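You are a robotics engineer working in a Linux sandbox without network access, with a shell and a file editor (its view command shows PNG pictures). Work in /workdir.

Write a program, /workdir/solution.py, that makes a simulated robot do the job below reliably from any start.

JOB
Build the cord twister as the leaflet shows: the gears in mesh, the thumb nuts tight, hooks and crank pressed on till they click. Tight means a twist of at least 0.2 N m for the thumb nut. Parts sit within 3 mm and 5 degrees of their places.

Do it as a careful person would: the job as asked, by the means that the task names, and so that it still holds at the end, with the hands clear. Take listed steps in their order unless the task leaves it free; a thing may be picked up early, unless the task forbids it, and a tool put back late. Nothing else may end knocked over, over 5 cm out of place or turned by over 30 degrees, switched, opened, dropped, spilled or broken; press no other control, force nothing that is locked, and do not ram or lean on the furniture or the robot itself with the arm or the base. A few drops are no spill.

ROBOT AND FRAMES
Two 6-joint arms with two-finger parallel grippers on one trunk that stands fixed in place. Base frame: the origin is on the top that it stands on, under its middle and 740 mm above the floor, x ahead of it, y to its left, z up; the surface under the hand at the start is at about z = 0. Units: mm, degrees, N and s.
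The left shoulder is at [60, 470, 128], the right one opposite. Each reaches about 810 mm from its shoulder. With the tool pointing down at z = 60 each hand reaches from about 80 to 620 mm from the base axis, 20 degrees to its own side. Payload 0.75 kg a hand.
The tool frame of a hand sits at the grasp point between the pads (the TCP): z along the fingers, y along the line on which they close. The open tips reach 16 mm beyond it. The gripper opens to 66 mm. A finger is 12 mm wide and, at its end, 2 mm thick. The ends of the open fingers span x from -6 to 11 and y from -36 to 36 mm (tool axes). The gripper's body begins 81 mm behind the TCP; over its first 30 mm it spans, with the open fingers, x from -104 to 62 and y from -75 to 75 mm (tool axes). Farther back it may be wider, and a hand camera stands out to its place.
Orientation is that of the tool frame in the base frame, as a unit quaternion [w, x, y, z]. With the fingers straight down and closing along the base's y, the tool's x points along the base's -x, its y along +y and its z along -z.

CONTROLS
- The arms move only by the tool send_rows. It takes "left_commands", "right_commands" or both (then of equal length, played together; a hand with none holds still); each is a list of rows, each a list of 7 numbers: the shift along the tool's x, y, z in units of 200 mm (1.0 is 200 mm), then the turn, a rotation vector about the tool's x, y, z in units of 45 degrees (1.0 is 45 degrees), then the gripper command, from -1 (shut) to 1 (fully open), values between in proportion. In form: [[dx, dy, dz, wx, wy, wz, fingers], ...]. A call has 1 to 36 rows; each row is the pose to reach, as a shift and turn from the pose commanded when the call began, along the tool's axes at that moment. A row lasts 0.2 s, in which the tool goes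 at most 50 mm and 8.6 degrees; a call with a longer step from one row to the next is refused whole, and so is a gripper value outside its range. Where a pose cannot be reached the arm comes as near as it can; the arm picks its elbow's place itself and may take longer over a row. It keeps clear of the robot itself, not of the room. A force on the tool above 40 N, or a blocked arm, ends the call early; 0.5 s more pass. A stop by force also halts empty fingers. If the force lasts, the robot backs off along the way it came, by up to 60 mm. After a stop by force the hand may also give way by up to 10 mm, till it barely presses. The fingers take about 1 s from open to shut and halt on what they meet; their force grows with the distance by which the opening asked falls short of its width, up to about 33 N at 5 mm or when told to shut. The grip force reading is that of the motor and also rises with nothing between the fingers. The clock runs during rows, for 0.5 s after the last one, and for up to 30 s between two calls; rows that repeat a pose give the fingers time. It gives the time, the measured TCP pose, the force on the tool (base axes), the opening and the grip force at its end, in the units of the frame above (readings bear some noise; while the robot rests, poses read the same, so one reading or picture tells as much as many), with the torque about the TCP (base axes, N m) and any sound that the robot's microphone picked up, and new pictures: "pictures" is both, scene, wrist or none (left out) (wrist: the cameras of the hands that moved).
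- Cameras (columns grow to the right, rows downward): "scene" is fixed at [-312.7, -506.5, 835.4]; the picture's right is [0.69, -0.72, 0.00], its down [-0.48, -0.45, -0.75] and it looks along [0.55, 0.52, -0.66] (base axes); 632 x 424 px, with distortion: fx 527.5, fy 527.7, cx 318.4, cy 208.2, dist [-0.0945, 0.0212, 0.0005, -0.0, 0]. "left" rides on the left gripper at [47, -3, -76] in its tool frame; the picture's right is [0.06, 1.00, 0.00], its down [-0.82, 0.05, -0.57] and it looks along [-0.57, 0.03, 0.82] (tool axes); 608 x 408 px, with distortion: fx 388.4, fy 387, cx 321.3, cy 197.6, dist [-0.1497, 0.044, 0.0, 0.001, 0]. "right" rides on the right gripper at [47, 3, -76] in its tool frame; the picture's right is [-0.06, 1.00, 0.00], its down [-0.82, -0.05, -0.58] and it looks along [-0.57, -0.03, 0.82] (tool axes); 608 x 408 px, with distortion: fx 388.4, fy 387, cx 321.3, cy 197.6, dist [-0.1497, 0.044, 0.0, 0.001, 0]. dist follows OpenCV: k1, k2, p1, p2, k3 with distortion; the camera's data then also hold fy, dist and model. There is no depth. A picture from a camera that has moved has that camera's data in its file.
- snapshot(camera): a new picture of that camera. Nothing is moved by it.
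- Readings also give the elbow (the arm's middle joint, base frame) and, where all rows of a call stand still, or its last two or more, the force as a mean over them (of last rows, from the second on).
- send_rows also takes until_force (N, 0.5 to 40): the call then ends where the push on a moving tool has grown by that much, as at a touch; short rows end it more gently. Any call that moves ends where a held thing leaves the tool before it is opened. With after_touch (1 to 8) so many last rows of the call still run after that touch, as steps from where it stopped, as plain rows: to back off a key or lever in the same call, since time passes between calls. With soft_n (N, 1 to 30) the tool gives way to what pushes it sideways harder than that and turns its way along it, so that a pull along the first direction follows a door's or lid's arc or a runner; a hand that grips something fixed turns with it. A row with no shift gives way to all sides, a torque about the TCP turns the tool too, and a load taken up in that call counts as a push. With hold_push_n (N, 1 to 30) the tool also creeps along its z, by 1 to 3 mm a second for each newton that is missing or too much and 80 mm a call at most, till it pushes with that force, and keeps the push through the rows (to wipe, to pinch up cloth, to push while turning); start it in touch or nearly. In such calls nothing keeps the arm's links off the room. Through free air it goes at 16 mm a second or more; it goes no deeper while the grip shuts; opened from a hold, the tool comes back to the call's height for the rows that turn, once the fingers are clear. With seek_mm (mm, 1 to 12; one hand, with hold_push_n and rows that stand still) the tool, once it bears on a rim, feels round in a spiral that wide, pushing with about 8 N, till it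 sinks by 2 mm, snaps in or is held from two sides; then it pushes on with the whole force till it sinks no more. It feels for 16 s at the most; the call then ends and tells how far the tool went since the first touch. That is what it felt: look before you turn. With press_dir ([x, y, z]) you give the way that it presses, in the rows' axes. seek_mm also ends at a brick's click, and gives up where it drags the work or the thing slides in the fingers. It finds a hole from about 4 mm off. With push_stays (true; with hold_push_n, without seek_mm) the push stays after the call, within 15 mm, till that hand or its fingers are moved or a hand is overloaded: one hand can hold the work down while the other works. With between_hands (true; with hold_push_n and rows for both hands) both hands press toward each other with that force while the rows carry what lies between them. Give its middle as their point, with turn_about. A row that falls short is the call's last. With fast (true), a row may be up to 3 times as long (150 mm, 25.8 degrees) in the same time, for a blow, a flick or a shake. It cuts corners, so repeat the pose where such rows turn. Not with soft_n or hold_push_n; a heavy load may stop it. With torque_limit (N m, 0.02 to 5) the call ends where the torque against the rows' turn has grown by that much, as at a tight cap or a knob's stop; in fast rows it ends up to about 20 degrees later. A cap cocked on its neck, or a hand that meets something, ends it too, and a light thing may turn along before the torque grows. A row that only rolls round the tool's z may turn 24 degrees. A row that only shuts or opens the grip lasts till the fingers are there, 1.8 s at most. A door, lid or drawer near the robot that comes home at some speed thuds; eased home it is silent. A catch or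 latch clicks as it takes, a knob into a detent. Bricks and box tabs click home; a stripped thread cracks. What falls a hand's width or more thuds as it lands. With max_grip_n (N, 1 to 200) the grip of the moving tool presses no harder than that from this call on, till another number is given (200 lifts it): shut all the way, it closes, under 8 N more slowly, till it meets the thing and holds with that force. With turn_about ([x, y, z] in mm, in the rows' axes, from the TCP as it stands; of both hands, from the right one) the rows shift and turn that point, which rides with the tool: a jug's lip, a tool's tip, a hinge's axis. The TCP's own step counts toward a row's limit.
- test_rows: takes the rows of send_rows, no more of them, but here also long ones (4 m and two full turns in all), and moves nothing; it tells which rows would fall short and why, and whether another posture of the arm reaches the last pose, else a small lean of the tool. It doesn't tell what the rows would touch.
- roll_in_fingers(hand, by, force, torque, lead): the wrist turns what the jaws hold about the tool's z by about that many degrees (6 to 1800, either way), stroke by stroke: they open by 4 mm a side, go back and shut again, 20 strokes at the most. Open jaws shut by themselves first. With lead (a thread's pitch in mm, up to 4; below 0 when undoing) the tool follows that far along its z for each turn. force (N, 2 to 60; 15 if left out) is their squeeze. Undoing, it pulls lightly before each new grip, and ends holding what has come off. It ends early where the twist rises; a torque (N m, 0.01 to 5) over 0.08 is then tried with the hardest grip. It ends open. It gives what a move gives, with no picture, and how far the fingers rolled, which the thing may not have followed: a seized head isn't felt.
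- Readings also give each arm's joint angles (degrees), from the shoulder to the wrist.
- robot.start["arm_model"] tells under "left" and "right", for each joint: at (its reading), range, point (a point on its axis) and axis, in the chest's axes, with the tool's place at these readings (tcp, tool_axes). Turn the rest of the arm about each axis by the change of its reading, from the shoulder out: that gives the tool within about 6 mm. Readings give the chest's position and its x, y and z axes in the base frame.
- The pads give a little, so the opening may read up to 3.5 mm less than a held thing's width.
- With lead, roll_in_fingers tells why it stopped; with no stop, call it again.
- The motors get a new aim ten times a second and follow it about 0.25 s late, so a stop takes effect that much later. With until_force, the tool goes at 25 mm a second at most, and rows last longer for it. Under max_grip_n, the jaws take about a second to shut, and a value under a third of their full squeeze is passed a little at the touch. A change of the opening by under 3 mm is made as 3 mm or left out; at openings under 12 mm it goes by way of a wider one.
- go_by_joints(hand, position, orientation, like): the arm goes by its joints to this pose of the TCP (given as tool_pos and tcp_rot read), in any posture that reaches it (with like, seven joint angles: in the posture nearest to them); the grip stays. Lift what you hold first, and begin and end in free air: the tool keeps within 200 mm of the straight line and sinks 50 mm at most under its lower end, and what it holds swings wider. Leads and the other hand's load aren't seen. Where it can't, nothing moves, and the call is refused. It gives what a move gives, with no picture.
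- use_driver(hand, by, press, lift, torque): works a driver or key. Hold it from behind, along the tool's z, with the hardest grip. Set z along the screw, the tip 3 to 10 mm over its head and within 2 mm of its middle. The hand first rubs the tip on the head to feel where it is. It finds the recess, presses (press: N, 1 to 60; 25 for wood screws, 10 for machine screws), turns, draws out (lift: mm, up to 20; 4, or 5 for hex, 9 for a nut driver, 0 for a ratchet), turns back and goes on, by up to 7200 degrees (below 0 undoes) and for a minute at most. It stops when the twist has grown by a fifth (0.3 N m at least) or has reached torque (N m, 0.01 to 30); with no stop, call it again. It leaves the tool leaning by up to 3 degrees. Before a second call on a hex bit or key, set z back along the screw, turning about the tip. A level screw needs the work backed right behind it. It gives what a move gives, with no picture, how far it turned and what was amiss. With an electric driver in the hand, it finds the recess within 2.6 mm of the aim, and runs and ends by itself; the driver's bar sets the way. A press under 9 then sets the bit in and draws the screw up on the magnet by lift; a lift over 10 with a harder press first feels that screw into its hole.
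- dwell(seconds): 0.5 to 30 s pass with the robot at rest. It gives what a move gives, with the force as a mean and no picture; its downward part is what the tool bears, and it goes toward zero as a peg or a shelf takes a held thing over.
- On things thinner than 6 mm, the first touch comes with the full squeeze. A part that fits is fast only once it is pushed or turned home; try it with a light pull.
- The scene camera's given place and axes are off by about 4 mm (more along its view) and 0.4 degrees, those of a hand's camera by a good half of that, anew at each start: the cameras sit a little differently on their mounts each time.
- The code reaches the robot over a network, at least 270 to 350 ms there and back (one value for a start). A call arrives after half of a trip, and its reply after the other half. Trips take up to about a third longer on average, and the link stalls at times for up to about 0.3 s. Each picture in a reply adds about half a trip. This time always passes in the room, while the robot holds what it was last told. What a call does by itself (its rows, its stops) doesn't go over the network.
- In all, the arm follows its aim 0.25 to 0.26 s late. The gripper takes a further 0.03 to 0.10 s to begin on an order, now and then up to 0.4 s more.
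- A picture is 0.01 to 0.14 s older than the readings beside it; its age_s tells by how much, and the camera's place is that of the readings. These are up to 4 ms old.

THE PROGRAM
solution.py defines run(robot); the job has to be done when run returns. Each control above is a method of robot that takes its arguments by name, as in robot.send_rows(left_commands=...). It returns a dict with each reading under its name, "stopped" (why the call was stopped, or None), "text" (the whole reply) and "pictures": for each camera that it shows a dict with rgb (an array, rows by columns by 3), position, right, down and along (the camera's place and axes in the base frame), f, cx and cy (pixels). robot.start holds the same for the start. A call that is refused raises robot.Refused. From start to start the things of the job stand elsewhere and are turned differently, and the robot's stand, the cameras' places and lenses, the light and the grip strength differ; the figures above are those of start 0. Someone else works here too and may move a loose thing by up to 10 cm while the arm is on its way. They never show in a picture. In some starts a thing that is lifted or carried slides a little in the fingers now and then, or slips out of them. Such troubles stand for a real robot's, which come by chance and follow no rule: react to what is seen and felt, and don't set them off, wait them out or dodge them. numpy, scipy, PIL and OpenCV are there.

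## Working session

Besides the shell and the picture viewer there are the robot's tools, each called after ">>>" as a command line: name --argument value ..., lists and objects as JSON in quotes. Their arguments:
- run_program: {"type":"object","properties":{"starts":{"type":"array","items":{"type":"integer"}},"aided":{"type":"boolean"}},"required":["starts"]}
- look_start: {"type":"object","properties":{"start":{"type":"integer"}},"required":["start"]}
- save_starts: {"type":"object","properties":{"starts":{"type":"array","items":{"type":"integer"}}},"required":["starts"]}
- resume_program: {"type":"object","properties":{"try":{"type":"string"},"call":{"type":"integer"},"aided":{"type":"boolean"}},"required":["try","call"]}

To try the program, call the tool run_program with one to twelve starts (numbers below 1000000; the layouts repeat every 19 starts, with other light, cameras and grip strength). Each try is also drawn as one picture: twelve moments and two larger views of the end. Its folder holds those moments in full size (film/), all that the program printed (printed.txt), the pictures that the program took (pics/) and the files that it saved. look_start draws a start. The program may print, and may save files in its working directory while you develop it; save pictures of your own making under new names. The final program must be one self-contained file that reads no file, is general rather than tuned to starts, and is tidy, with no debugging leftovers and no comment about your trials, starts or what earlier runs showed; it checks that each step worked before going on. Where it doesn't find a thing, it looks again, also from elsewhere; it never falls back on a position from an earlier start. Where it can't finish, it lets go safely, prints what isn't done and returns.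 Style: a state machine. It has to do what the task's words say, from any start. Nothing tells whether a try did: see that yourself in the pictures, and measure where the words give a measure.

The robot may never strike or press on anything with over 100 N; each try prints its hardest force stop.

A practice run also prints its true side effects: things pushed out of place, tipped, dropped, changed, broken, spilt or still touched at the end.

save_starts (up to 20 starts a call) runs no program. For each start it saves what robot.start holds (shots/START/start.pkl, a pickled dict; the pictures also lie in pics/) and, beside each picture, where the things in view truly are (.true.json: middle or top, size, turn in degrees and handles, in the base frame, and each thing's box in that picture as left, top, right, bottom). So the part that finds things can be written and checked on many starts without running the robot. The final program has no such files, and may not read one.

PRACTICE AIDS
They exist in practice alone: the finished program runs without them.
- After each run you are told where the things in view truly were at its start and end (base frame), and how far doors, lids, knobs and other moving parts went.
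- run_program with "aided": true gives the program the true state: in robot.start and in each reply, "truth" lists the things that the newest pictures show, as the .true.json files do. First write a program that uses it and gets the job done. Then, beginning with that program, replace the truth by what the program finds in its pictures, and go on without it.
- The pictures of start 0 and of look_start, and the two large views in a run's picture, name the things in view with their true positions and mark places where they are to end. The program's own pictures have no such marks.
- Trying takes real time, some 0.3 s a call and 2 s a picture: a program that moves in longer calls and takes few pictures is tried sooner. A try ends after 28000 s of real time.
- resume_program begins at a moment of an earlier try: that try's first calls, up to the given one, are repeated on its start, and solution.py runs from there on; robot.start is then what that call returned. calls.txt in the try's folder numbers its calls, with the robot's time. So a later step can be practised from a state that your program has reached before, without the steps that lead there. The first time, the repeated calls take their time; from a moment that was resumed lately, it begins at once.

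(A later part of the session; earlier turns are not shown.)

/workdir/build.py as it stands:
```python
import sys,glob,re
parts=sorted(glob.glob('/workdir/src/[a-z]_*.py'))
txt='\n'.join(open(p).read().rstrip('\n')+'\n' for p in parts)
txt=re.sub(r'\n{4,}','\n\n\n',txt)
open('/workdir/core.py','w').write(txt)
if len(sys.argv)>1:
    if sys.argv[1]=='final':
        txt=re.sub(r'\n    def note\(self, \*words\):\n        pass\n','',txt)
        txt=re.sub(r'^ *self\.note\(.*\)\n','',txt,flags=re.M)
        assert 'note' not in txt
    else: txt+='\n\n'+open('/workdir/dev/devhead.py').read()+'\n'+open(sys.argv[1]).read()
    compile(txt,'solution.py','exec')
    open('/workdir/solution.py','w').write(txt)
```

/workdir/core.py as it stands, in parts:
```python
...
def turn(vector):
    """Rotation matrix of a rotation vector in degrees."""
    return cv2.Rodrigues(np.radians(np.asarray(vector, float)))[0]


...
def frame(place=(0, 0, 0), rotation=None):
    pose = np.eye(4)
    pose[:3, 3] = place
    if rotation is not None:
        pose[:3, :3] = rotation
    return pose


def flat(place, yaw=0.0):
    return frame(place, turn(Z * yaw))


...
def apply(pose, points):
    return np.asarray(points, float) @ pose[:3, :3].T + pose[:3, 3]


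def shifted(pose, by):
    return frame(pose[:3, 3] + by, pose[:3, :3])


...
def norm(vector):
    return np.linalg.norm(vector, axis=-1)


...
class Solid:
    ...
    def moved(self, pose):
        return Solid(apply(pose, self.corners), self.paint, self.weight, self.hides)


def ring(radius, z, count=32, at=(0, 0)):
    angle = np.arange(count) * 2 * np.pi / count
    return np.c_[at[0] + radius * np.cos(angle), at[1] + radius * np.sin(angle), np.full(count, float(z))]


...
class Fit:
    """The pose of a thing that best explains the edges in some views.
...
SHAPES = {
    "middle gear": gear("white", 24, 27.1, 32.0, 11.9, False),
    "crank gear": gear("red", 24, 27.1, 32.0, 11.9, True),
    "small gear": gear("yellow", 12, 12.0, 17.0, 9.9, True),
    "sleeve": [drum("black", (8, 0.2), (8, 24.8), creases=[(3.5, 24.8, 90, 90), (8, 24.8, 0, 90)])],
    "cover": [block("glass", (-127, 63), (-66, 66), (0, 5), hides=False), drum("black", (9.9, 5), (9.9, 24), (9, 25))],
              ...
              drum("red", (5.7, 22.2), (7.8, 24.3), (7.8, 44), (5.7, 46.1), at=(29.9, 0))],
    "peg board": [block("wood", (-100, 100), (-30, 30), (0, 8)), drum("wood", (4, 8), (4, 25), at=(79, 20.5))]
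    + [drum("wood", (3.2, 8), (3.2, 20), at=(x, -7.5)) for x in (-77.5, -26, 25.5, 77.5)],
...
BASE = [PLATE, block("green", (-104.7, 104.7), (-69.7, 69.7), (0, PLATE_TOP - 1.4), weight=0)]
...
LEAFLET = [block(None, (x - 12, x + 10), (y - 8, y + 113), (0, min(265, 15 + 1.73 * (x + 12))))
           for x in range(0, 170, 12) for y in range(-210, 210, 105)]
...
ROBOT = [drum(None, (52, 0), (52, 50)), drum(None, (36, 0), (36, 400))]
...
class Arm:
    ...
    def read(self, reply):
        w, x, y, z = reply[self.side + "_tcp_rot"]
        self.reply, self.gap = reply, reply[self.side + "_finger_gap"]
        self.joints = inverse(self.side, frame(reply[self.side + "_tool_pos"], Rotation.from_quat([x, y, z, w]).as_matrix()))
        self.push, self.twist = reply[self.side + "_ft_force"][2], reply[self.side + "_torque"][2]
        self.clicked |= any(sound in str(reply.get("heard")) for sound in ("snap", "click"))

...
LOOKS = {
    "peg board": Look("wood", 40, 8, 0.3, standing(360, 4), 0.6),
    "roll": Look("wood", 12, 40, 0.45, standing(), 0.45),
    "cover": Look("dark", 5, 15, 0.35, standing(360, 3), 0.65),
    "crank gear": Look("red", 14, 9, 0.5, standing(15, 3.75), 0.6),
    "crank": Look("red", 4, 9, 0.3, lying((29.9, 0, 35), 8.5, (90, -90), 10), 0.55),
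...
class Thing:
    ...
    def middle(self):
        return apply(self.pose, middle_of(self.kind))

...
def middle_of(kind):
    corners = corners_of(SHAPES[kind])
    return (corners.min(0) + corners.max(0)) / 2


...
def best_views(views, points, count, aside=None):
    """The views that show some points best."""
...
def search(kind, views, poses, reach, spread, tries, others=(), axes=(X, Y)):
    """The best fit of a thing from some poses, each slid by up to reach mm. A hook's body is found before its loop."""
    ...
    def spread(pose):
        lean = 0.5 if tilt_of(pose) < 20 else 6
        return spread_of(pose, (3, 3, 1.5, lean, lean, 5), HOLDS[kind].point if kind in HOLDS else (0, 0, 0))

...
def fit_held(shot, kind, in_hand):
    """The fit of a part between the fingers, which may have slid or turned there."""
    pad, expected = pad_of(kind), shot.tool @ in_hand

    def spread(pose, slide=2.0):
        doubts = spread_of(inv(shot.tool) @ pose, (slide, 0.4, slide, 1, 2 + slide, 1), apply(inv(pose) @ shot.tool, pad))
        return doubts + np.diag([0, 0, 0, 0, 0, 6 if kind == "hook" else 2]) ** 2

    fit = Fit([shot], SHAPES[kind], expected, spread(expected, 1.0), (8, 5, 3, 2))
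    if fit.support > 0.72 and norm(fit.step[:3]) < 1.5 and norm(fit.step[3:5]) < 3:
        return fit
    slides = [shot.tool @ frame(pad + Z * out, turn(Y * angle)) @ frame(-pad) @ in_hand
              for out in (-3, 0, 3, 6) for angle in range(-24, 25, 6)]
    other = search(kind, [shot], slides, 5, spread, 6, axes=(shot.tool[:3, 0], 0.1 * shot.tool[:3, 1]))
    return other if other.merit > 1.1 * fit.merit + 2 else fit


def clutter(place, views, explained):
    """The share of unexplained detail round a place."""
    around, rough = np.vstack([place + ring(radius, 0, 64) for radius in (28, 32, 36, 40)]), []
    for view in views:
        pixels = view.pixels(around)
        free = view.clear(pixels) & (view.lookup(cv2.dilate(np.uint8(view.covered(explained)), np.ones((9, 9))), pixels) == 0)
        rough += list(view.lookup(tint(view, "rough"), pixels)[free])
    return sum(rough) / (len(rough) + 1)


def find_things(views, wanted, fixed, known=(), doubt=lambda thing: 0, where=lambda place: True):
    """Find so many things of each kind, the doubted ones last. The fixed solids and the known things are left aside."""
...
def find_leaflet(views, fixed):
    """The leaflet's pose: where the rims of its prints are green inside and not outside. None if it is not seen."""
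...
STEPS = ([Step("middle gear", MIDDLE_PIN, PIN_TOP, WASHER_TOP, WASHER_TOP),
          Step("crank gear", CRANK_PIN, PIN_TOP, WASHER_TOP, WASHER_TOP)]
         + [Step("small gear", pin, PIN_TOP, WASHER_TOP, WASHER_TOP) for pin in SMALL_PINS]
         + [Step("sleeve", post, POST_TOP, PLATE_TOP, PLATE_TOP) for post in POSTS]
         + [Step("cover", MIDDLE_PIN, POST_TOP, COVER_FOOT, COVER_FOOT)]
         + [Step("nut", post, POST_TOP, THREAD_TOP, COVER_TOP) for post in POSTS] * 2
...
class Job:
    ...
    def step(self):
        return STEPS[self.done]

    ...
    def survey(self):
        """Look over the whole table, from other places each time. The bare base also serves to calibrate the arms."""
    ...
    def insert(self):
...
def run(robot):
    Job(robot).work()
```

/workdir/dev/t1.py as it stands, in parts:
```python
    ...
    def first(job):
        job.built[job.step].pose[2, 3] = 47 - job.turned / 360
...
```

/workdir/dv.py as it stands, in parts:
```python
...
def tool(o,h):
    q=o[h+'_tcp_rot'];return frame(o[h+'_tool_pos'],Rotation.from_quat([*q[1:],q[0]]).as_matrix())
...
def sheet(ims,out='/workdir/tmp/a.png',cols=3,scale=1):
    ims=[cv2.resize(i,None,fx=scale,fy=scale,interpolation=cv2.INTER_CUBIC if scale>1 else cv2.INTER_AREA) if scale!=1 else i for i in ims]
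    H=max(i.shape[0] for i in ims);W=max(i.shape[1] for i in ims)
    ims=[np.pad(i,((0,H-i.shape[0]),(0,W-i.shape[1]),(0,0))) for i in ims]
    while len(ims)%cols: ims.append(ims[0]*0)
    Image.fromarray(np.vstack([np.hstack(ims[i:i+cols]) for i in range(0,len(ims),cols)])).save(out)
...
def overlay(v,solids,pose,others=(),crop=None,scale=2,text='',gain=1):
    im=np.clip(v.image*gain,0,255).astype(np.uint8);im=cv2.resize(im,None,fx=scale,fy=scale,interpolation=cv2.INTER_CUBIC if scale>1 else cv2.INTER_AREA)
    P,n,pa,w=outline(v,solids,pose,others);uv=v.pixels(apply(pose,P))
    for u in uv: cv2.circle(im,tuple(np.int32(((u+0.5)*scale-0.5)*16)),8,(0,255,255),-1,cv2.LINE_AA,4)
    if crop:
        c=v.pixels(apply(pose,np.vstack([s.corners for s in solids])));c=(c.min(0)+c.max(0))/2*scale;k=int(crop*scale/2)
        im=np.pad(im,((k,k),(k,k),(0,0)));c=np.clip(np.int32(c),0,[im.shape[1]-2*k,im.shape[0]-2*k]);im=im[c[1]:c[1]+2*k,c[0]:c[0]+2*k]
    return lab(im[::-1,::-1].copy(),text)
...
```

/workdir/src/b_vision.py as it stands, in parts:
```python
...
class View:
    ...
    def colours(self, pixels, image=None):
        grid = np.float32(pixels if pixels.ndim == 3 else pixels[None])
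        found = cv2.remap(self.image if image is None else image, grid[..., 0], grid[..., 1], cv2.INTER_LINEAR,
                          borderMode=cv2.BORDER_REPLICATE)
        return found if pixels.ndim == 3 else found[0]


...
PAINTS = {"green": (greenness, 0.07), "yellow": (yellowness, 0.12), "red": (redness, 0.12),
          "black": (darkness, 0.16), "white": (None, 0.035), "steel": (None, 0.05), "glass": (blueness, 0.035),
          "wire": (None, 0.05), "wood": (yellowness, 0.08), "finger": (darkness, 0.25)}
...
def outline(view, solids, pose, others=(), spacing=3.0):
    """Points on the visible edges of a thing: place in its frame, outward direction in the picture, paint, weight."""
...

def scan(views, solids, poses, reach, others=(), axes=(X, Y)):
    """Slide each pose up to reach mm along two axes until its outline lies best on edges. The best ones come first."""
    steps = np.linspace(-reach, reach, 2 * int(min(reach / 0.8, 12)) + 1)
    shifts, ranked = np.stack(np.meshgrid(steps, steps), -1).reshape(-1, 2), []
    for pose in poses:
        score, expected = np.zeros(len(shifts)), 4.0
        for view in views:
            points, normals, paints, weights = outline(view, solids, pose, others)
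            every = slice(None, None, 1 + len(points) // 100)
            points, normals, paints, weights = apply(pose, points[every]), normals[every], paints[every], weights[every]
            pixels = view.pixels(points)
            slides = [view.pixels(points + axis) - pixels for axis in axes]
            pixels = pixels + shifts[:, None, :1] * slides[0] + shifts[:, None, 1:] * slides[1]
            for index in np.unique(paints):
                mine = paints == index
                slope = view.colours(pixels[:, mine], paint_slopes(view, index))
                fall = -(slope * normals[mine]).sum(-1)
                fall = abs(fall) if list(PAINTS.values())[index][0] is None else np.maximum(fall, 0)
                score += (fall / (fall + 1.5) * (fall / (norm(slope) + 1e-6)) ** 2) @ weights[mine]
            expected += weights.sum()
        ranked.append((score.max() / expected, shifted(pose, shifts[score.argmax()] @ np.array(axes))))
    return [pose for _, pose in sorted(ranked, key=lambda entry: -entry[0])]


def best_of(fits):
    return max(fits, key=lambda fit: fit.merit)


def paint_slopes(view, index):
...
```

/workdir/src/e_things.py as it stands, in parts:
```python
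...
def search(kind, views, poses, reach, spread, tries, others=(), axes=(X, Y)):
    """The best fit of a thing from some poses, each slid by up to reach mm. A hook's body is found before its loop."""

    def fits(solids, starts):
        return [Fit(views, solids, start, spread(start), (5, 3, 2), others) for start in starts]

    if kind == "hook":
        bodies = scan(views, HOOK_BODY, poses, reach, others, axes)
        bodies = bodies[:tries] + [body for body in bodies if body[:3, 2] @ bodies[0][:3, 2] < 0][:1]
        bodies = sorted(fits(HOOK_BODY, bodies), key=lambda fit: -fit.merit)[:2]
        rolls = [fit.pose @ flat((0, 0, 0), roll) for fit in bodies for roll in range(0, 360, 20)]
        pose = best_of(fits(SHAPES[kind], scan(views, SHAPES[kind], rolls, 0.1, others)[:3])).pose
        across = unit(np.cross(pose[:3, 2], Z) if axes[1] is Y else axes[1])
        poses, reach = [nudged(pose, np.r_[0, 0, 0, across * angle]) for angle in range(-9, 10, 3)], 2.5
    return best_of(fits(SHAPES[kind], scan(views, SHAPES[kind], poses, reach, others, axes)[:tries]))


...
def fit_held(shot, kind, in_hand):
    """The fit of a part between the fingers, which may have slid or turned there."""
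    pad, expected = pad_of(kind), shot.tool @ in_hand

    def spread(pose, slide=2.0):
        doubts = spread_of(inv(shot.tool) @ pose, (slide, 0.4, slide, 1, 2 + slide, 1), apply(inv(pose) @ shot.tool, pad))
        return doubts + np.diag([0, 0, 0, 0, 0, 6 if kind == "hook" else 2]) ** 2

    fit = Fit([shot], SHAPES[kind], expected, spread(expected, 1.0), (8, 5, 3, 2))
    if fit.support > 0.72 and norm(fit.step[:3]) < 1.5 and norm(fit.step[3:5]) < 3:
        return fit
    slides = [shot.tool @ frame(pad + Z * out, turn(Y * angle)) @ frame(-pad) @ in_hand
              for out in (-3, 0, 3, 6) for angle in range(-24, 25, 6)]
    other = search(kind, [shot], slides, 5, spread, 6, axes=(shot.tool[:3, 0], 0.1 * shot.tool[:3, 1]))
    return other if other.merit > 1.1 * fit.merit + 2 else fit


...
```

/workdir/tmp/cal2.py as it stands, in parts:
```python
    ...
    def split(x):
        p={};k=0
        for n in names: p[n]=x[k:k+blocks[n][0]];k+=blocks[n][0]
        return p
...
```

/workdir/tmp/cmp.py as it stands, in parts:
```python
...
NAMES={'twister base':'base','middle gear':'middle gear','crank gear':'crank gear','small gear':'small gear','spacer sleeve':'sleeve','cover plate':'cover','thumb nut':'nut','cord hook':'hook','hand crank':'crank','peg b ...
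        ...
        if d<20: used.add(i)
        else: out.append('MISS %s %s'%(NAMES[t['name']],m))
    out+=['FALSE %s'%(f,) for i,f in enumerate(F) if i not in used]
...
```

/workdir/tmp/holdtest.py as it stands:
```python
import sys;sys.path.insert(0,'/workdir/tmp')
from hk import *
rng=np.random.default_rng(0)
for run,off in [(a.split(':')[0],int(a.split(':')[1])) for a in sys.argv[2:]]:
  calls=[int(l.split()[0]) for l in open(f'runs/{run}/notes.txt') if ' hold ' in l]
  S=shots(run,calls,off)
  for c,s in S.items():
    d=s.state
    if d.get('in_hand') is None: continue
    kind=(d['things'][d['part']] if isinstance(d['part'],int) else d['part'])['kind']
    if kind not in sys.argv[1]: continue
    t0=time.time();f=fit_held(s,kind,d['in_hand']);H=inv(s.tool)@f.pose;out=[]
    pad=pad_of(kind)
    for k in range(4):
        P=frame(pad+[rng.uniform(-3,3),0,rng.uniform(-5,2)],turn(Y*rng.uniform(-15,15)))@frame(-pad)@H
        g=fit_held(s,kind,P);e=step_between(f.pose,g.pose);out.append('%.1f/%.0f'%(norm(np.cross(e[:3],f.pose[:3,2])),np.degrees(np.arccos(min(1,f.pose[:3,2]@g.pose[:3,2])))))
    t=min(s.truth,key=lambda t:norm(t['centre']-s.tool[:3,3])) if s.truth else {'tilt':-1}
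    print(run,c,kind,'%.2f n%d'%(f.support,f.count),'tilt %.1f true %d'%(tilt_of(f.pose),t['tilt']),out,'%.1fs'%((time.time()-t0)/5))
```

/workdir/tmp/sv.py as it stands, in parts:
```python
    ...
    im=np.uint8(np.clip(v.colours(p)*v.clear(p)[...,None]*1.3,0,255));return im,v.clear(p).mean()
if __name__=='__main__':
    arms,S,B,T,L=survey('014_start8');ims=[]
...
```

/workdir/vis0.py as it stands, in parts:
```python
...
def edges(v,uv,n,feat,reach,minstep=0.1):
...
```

View /workdir/tmp/a.png

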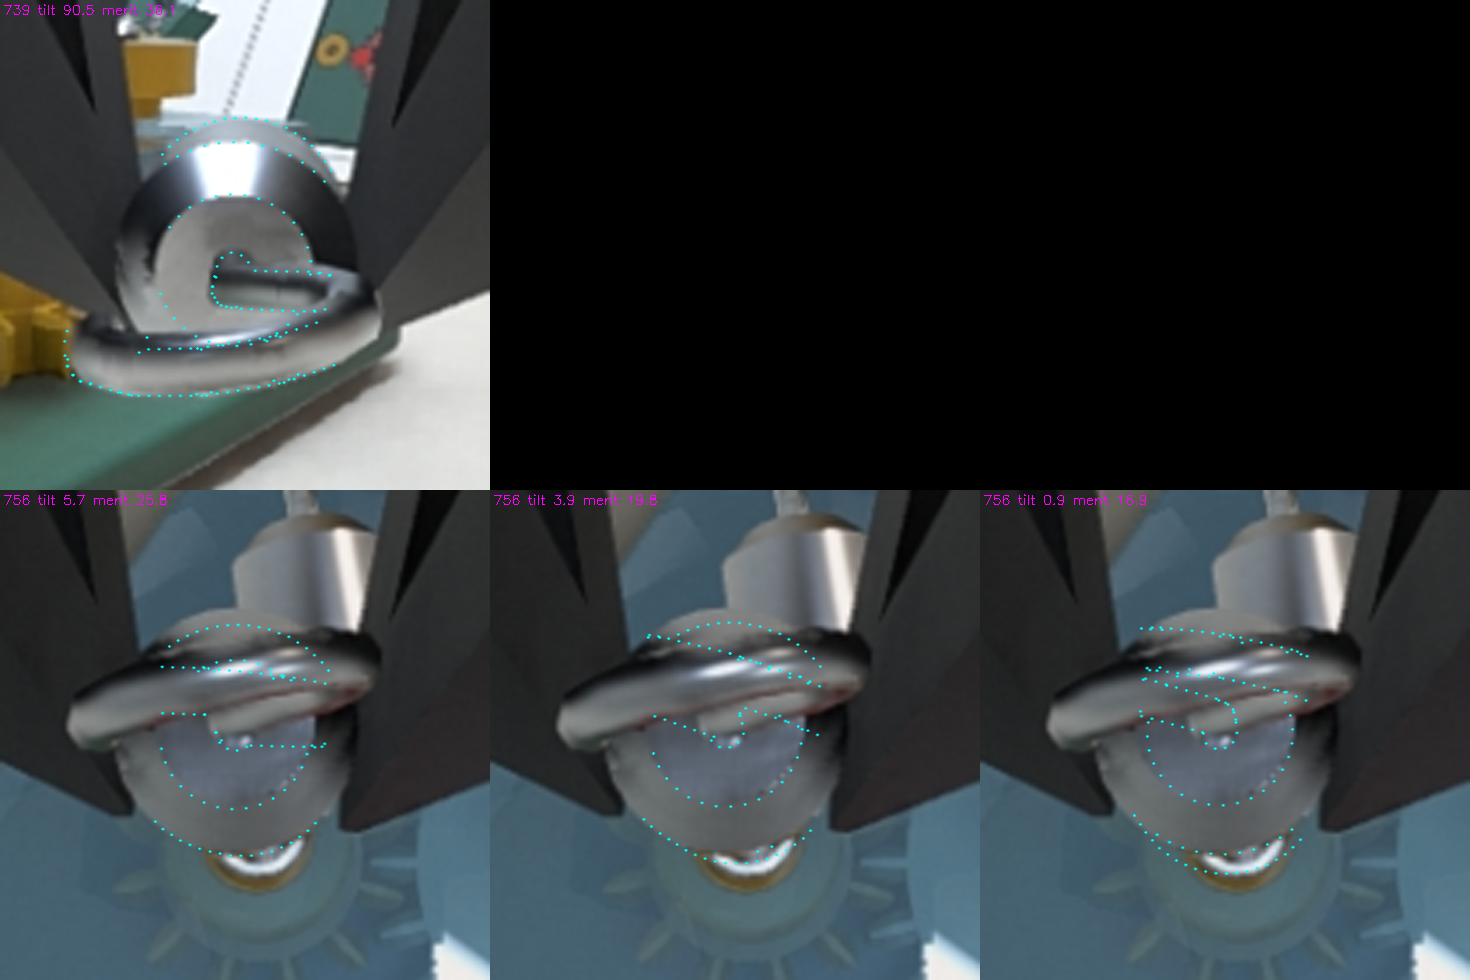

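```bash
cd /workdir && python3 - <<'E'
b='src/b_vision.py'
s=open(b).read()
i=s.index("def scan(");j=s.index("def best_of")
s=s[:i]+'''def scan(views, solids, poses, reach, others=(), axes=(X, Y)):
    """Slide each pose up to reach mm along two axes until its outline lies best on edges. The best ones come first."""
    scale = max(view.focal[0] / norm(poses[0][:3, 3] - view.eye) for view in views)
    steps = [np.linspace(-reach, reach, 2 * count + 1) if count else [0.0]
             for count in np.int32(np.minimum(reach * scale * norm(np.array(axes)) / 1.3, 14))]
    shifts, ranked = np.stack(np.meshgrid(*steps), -1).reshape(-1, 2), []
    for pose in poses:
        score = np.zeros(len(shifts))
        for view in views:
            points, normals, paints, weights = outline(view, solids, pose, others)
            every = 1 + len(points) // 100
            points, normals, paints, weights = apply(pose, points[::every]), normals[::every], paints[::every], weights[::every]
            pixels = view.pixels(points)
            slides = [view.pixels(points + axis) - pixels for axis in axes]
            pixels = pixels + shifts[:, None, :1] * slides[0] + shifts[:, None, 1:] * slides[1]
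            for index in np.unique(paints):
                mine = paints == index
                slope = view.colours(pixels[:, mine], paint_slopes(view, index))
                fall = -(slope * normals[mine]).sum(-1)
                fall = abs(fall) if list(PAINTS.values())[index][0] is None else np.maximum(fall, 0)
                score += (fall / (fall + 1.5) * (fall / (norm(slope) + 1e-6)) ** 2 - 0.2) @ weights[mine] * every
        ranked.append((score.max(), shifted(pose, shifts[score.argmax()] @ np.array(axes))))
    return [pose for _, pose in sorted(ranked, key=lambda entry: -entry[0])]


'''+s[j:]
open(b,'w').write(s)
e='src/e_things.py'
s=open(e).read()
s=s.replace("for angle in range(-24, 25, 6)]\n    other","for angle in range(-24, 25, 4)]\n    other")
s=s.replace("for roll in range(0, 360, 20)]","for roll in range(0, 360, 15)]")
s=s.replace("key=lambda fit: -fit.merit)[:2]","key=lambda fit: -fit.merit)[:tries // 2 + 1]")
s=s.replace("scan(views, SHAPES[kind], rolls, 0.1, others)[:3]","scan(views, SHAPES[kind], rolls, 0.8, others, axes)[:tries]")
open(e,'w').write(s)
E
python3 build.py; PYTHONPATH=$PYTHONPATH:. python3 tmp/holdtest.py hook 032_start3:298  031_start3:246
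```

```text
032_start3 587 hook 0.81 n100 tilt 90.1 true 90 ['0.0/0', '0.0/0', '0.0/0', '0.0/0'] 0.3s
032_start3 589 hook 0.80 n95 tilt 90.8 true 90 ['0.0/0', '0.1/0', '0.0/0', '0.0/0'] 0.4s
032_start3 602 hook 0.73 n110 tilt 89.6 true 90 ['0.0/0', '0.3/1', '0.2/0', '0.2/1'] 0.4s
032_start3 604 hook 0.70 n99 tilt 0.9 true 1 ['0.1/0', '0.0/0', '0.1/0', '0.1/0'] 0.5s
032_start3 625 hook 0.62 n124 tilt 88.4 true 88 ['0.1/0', '0.1/0', '0.1/0', '0.0/0'] 0.5s
032_start3 626 hook 0.74 n146 tilt 91.6 true 92 ['0.3/1', '0.1/0', '0.1/0', '0.1/0'] 0.5s
032_start3 640 hook 0.46 n104 tilt 49.2 true 102 ['0.1/1', '0.6/2', '0.9/0', '0.8/1'] 0.5s
032_start3 641 hook 0.48 n96 tilt 16.1 true 29 ['0.0/0', '0.8/5', '6.4/31', '4.3/4'] 0.5s
032_start3 712 hook 0.76 n159 tilt 101.4 true 102 ['0.2/1', '0.5/1', '0.2/1', '0.3/1'] 0.5s
032_start3 713 hook 0.74 n154 tilt 87.4 true 87 ['0.5/0', '0.5/0', '0.3/1', '0.5/1'] 0.5s
032_start3 739 hook 0.70 n108 tilt 90.5 true 90 ['0.1/1', '0.0/0', '0.0/0', '0.0/0'] 0.5s
032_start3 741 hook 0.65 n101 tilt 17.0 true 17 ['0.1/0', '0.1/0', '0.1/0', '0.1/0'] 0.4s
032_start3 742 hook 0.69 n99 tilt 21.7 true 22 ['0.0/0', '0.1/0', '0.1/0', '0.0/0'] 0.4s
032_start3 756 hook 0.44 n76 tilt 16.9 true 5 ['0.3/0', '7.1/18', '0.6/0', '1.5/1'] 0.5s
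032_start3 757 hook 0.77 n81 tilt 0.9 true 3 ['0.0/0', '0.0/0', '0.0/0', '0.0/0'] 0.4s
031_start3 601 hook 0.90 n116 tilt 89.7 true 89 ['0.0/0', '0.0/0', '0.1/0', '0.0/0'] 0.3s
031_start3 603 hook 0.88 n109 tilt 88.9 true 88 ['0.0/0', '0.0/0', '0.0/0', '0.1/0'] 0.4s
031_start3 616 hook 0.75 n113 tilt 87.5 true 88 ['0.1/0', '0.0/0', '0.0/0', '0.0/0'] 0.5s
031_start3 618 hook 0.64 n91 tilt 0.7 true 1 ['0.3/1', '0.2/1', '0.2/1', '0.2/1'] 0.5s
031_start3 638 hook 0.58 n120 tilt 90.0 true 90 ['0.9/2', '0.0/0', '0.0/0', '0.0/0'] 0.5s
031_start3 639 hook 0.65 n139 tilt 92.1 true 93 ['0.0/0', '0.0/0', '0.0/0', '0.0/0'] 0.5s
031_start3 653 hook 0.72 n94 tilt 89.8 true 90 ['0.1/1', '0.2/1', '0.3/1', '0.1/0'] 0.5s
031_start3 655 hook 0.66 n82 tilt 1.6 true 2 ['0.2/0', '0.2/0', '0.1/0', '0.1/0'] 0.5s
```

```bash
cd /workdir && python3 - <<'E'
e='src/e_things.py'
s=open(e).read()
i=s.index("    fit = Fit([shot], SHAPES[kind], expected");j=s.index("def clutter")
s=s[:i]+'''    fit = Fit([shot], SHAPES[kind], expected, spread(expected, 1.0), (8, 5, 3, 2))
    settled = fit.support > 0.72 and norm(fit.step[:3]) < 1.5 and norm(fit.step[3:5]) < 3
    for outs, angles in (((-3, 0, 3, 6), range(-20, 21, 4)), (range(-8, 13, 4), range(-44, 45, 4))):
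        if not settled:
            slides = [shot.tool @ frame(pad + Z * out, turn(Y * angle)) @ frame(-pad) @ in_hand for out in outs for angle in angles]
            other = search(kind, [shot], slides, 6, spread, 6, axes=(shot.tool[:3, 0], 0.1 * shot.tool[:3, 1]))
            fit = other if other.merit > 1.1 * fit.merit + 2 else fit
            settled = fit.support > 0.55
    return fit


'''+s[j:]
open(e,'w').write(s)
E
python3 build.py; PYTHONPATH=$PYTHONPATH:. python3 tmp/holdtest.py hook 032_start3:298 | grep -E "640|641|756"
cat > tmp/findtest.py <<'E'
import sys;sys.path.insert(0,'/workdir/tmp')
from sv import *
from cmp import NAMES
import core
def test(run,kinds):
    arms,S,B,T,L=survey(run);t0=time.time()
    fixed=[x.moved(B) for x in BASE];Lf=find_leaflet(S,fixed);fixed+=ROBOT
    fixed+=[x.moved(l) for l in ([Lf] if Lf is not None else [flat((485,y,0)) for y in(-100,150,400)]) for x in LEAFLET]
    W=collections.Counter([s.kind for s in set(STEPS)]+['peg board','roll'])
    seen=[];ident=core.identify
    def spy(kind,views,*a,**k):
        t=ident(kind,views,*a,**k);t.views=views;t.raw=t.score;seen.append(t);return t
    core.identify=spy;F=find_things(S,W,fixed);core.identify=ident;ims=[]
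    T=[t for t in T if NAMES.get(t['name']) in W]
    def dist(t): return min([norm((t.middle-x['centre'])[:2]) for x in T if NAMES[x['name']]==t.kind]+[999])
    line='%s %.0fs%s'%(run[4:],time.time()-t0,' NOLEAFLET' if Lf is None else '')
    for k in W:
        true=[t for t in F if t.kind==k and dist(t)<14];false=sorted([t for t in seen if t.kind==k and dist(t)>30],key=lambda t:-t.score)
        miss=[x for x in T if NAMES[x['name']]==k and not any(norm((t.middle-x['centre'])[:2])<14 for t in true)]
        if k in kinds or miss: line+=' | %s %s false %s'%(k,['%.2f'%t.score for t in true],['%.2f %s'%(t.score,np.int32(t.middle[:2])) for t in false[:1]])
        for x in miss:
            near=[t for t in seen if t.kind==k and norm((t.middle-x['centre'])[:2])<30];line+=' MISS %s %s'%(np.int32(x['centre']),['%.2f/%.2f'%(t.score,t.raw) for t in near])
            for v in best_views(S,np.array(x['centre'])+ring(20,0),2): ims.append(overlay(v,SHAPES[k],near[0].pose if near else frame(np.array(x['centre'])-middle_of(k)),crop=90,scale=2,text='%s miss %s'%(run[9:],k)))
        for t in false[:1]:
            if t.score>LOOKS[k].support-0.03 and (k in kinds or t in F):
                for v in t.views[:2]: ims.append(overlay(v,SHAPES[k],t.pose,crop=90,scale=2,text='%s false %s %.2f'%(run[9:],k,t.score)))
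    return line.replace("'",""),ims
def job(a): return test(*a)
if __name__=='__main__':
    import multiprocessing as mp
    runs=[r[5:] for a in sys.argv[2:] for r in sorted(glob.glob('runs/'+a))];A=[]
    for line,ims in mp.Pool(2).imap(job,[(r,sys.argv[1].split(',')) for r in runs]): print(line,flush=True);A+=ims
    if A: sheet(A[:48],cols=8)
E
PYTHONPATH=$PYTHONPATH:. python3 tmp/findtest.py hook,nut,sleeve '014_*' '008_*'
```

```text
032_start3 640 hook 0.73 n155 tilt 101.5 true 102 ['0.1/0', '0.0/0', '0.0/0', '0.0/0'] 0.7s
032_start3 641 hook 0.70 n142 tilt 28.6 true 29 ['0.1/0', '0.0/0', '0.0/0', '0.1/0'] 0.7s
032_start3 756 hook 0.45 n84 tilt 16.1 true 5 ['1.6/2', '0.1/0', '0.3/0', '0.2/0'] 1.3s
start0 26s | sleeve [0.95, 0.91, 0.88] false [0.30 [ 299 -410]] | hook [0.70, 0.55] false [0.44 [ 218 -410]] MISS [295 -59   8] [0.33/0.35] | nut [0.88, 0.83, 0.80] false [0.39 [ 297 -308]]
start1 28s | sleeve [0.96, 0.95, 0.93] false [0.35 [ 285 -410]] | hook [0.67, 0.67, 0.60] false [0.37 [540 350]] | nut [0.89, 0.87, 0.75] false [0.57 [ 226 -312]]
start2 26s | sleeve [0.96, 0.96, 0.94] false [0.34 [ 285 -405]] | hook [0.60, 0.59, 0.47] false [0.43 [529 342]] | nut [0.95, 0.86, 0.82] false [0.40 [ 293 -306]]
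start4 27s | sleeve [0.96, 0.95, 0.94] false [0.38 [ 333 -379]] | hook [0.51, 0.49, 0.49] false [0.41 [ 238 -317]] | nut [0.93, 0.90, 0.88] false [0.53 [ 230 -307]]
start5 28s | sleeve [0.96, 0.95, 0.94] false [0.30 [ 299 -410]] | hook [0.70, 0.63, 0.47] false [0.45 [ 148 -228]] | nut [0.90, 0.88, 0.88] false [0.44 [ 294 -307]]
start6 31s | sleeve [0.96, 0.95, 0.95] false [0.27 [201 666]] | hook [0.64, 0.64, 0.60] false [0.31 [506 330]] | nut [0.92, 0.87, 0.84] false [0.46 [ 295 -359]]
start7 23s NOLEAFLET | small gear [0.93, 0.92] false [0.32 [ 87 201]] MISS [575 339  21] [] | sleeve [0.96, 0.90] false [0.25 [ 84 575]] MISS [476 279  13] [] | hook [0.64, 0.62] false [0.42 [101 193]] MISS [ 503 -235    8] [] | nut [0.88, 0.87, 0.83] false [0.62 [ 226 -356]]
start8 26s | sleeve [0.95, 0.94, 0.87] false [0.35 [ 293 -414]] | hook [0.62, 0.58, 0.51] false [0.43 [481 336]] | nut [0.93, 0.84, 0.81] false [0.64 [ 222 -314]]
start3 25s | sleeve [0.95, 0.95, 0.94] false [0.30 [ 326 -381]] | hook [0.66, 0.64, 0.62] false [0.44 [ 218 -389]] | nut [0.94, 0.89, 0.87] false [0.41 [ 297 -306]]
start9 27s | sleeve [0.96, 0.95, 0.92] false [0.30 [420 -53]] | hook [0.61, 0.50] false [0.31 [349 421]] MISS [421 -54  16] [0.40/0.63] | nut [0.92, 0.89, 0.86] false [0.65 [ 222 -311]]
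```

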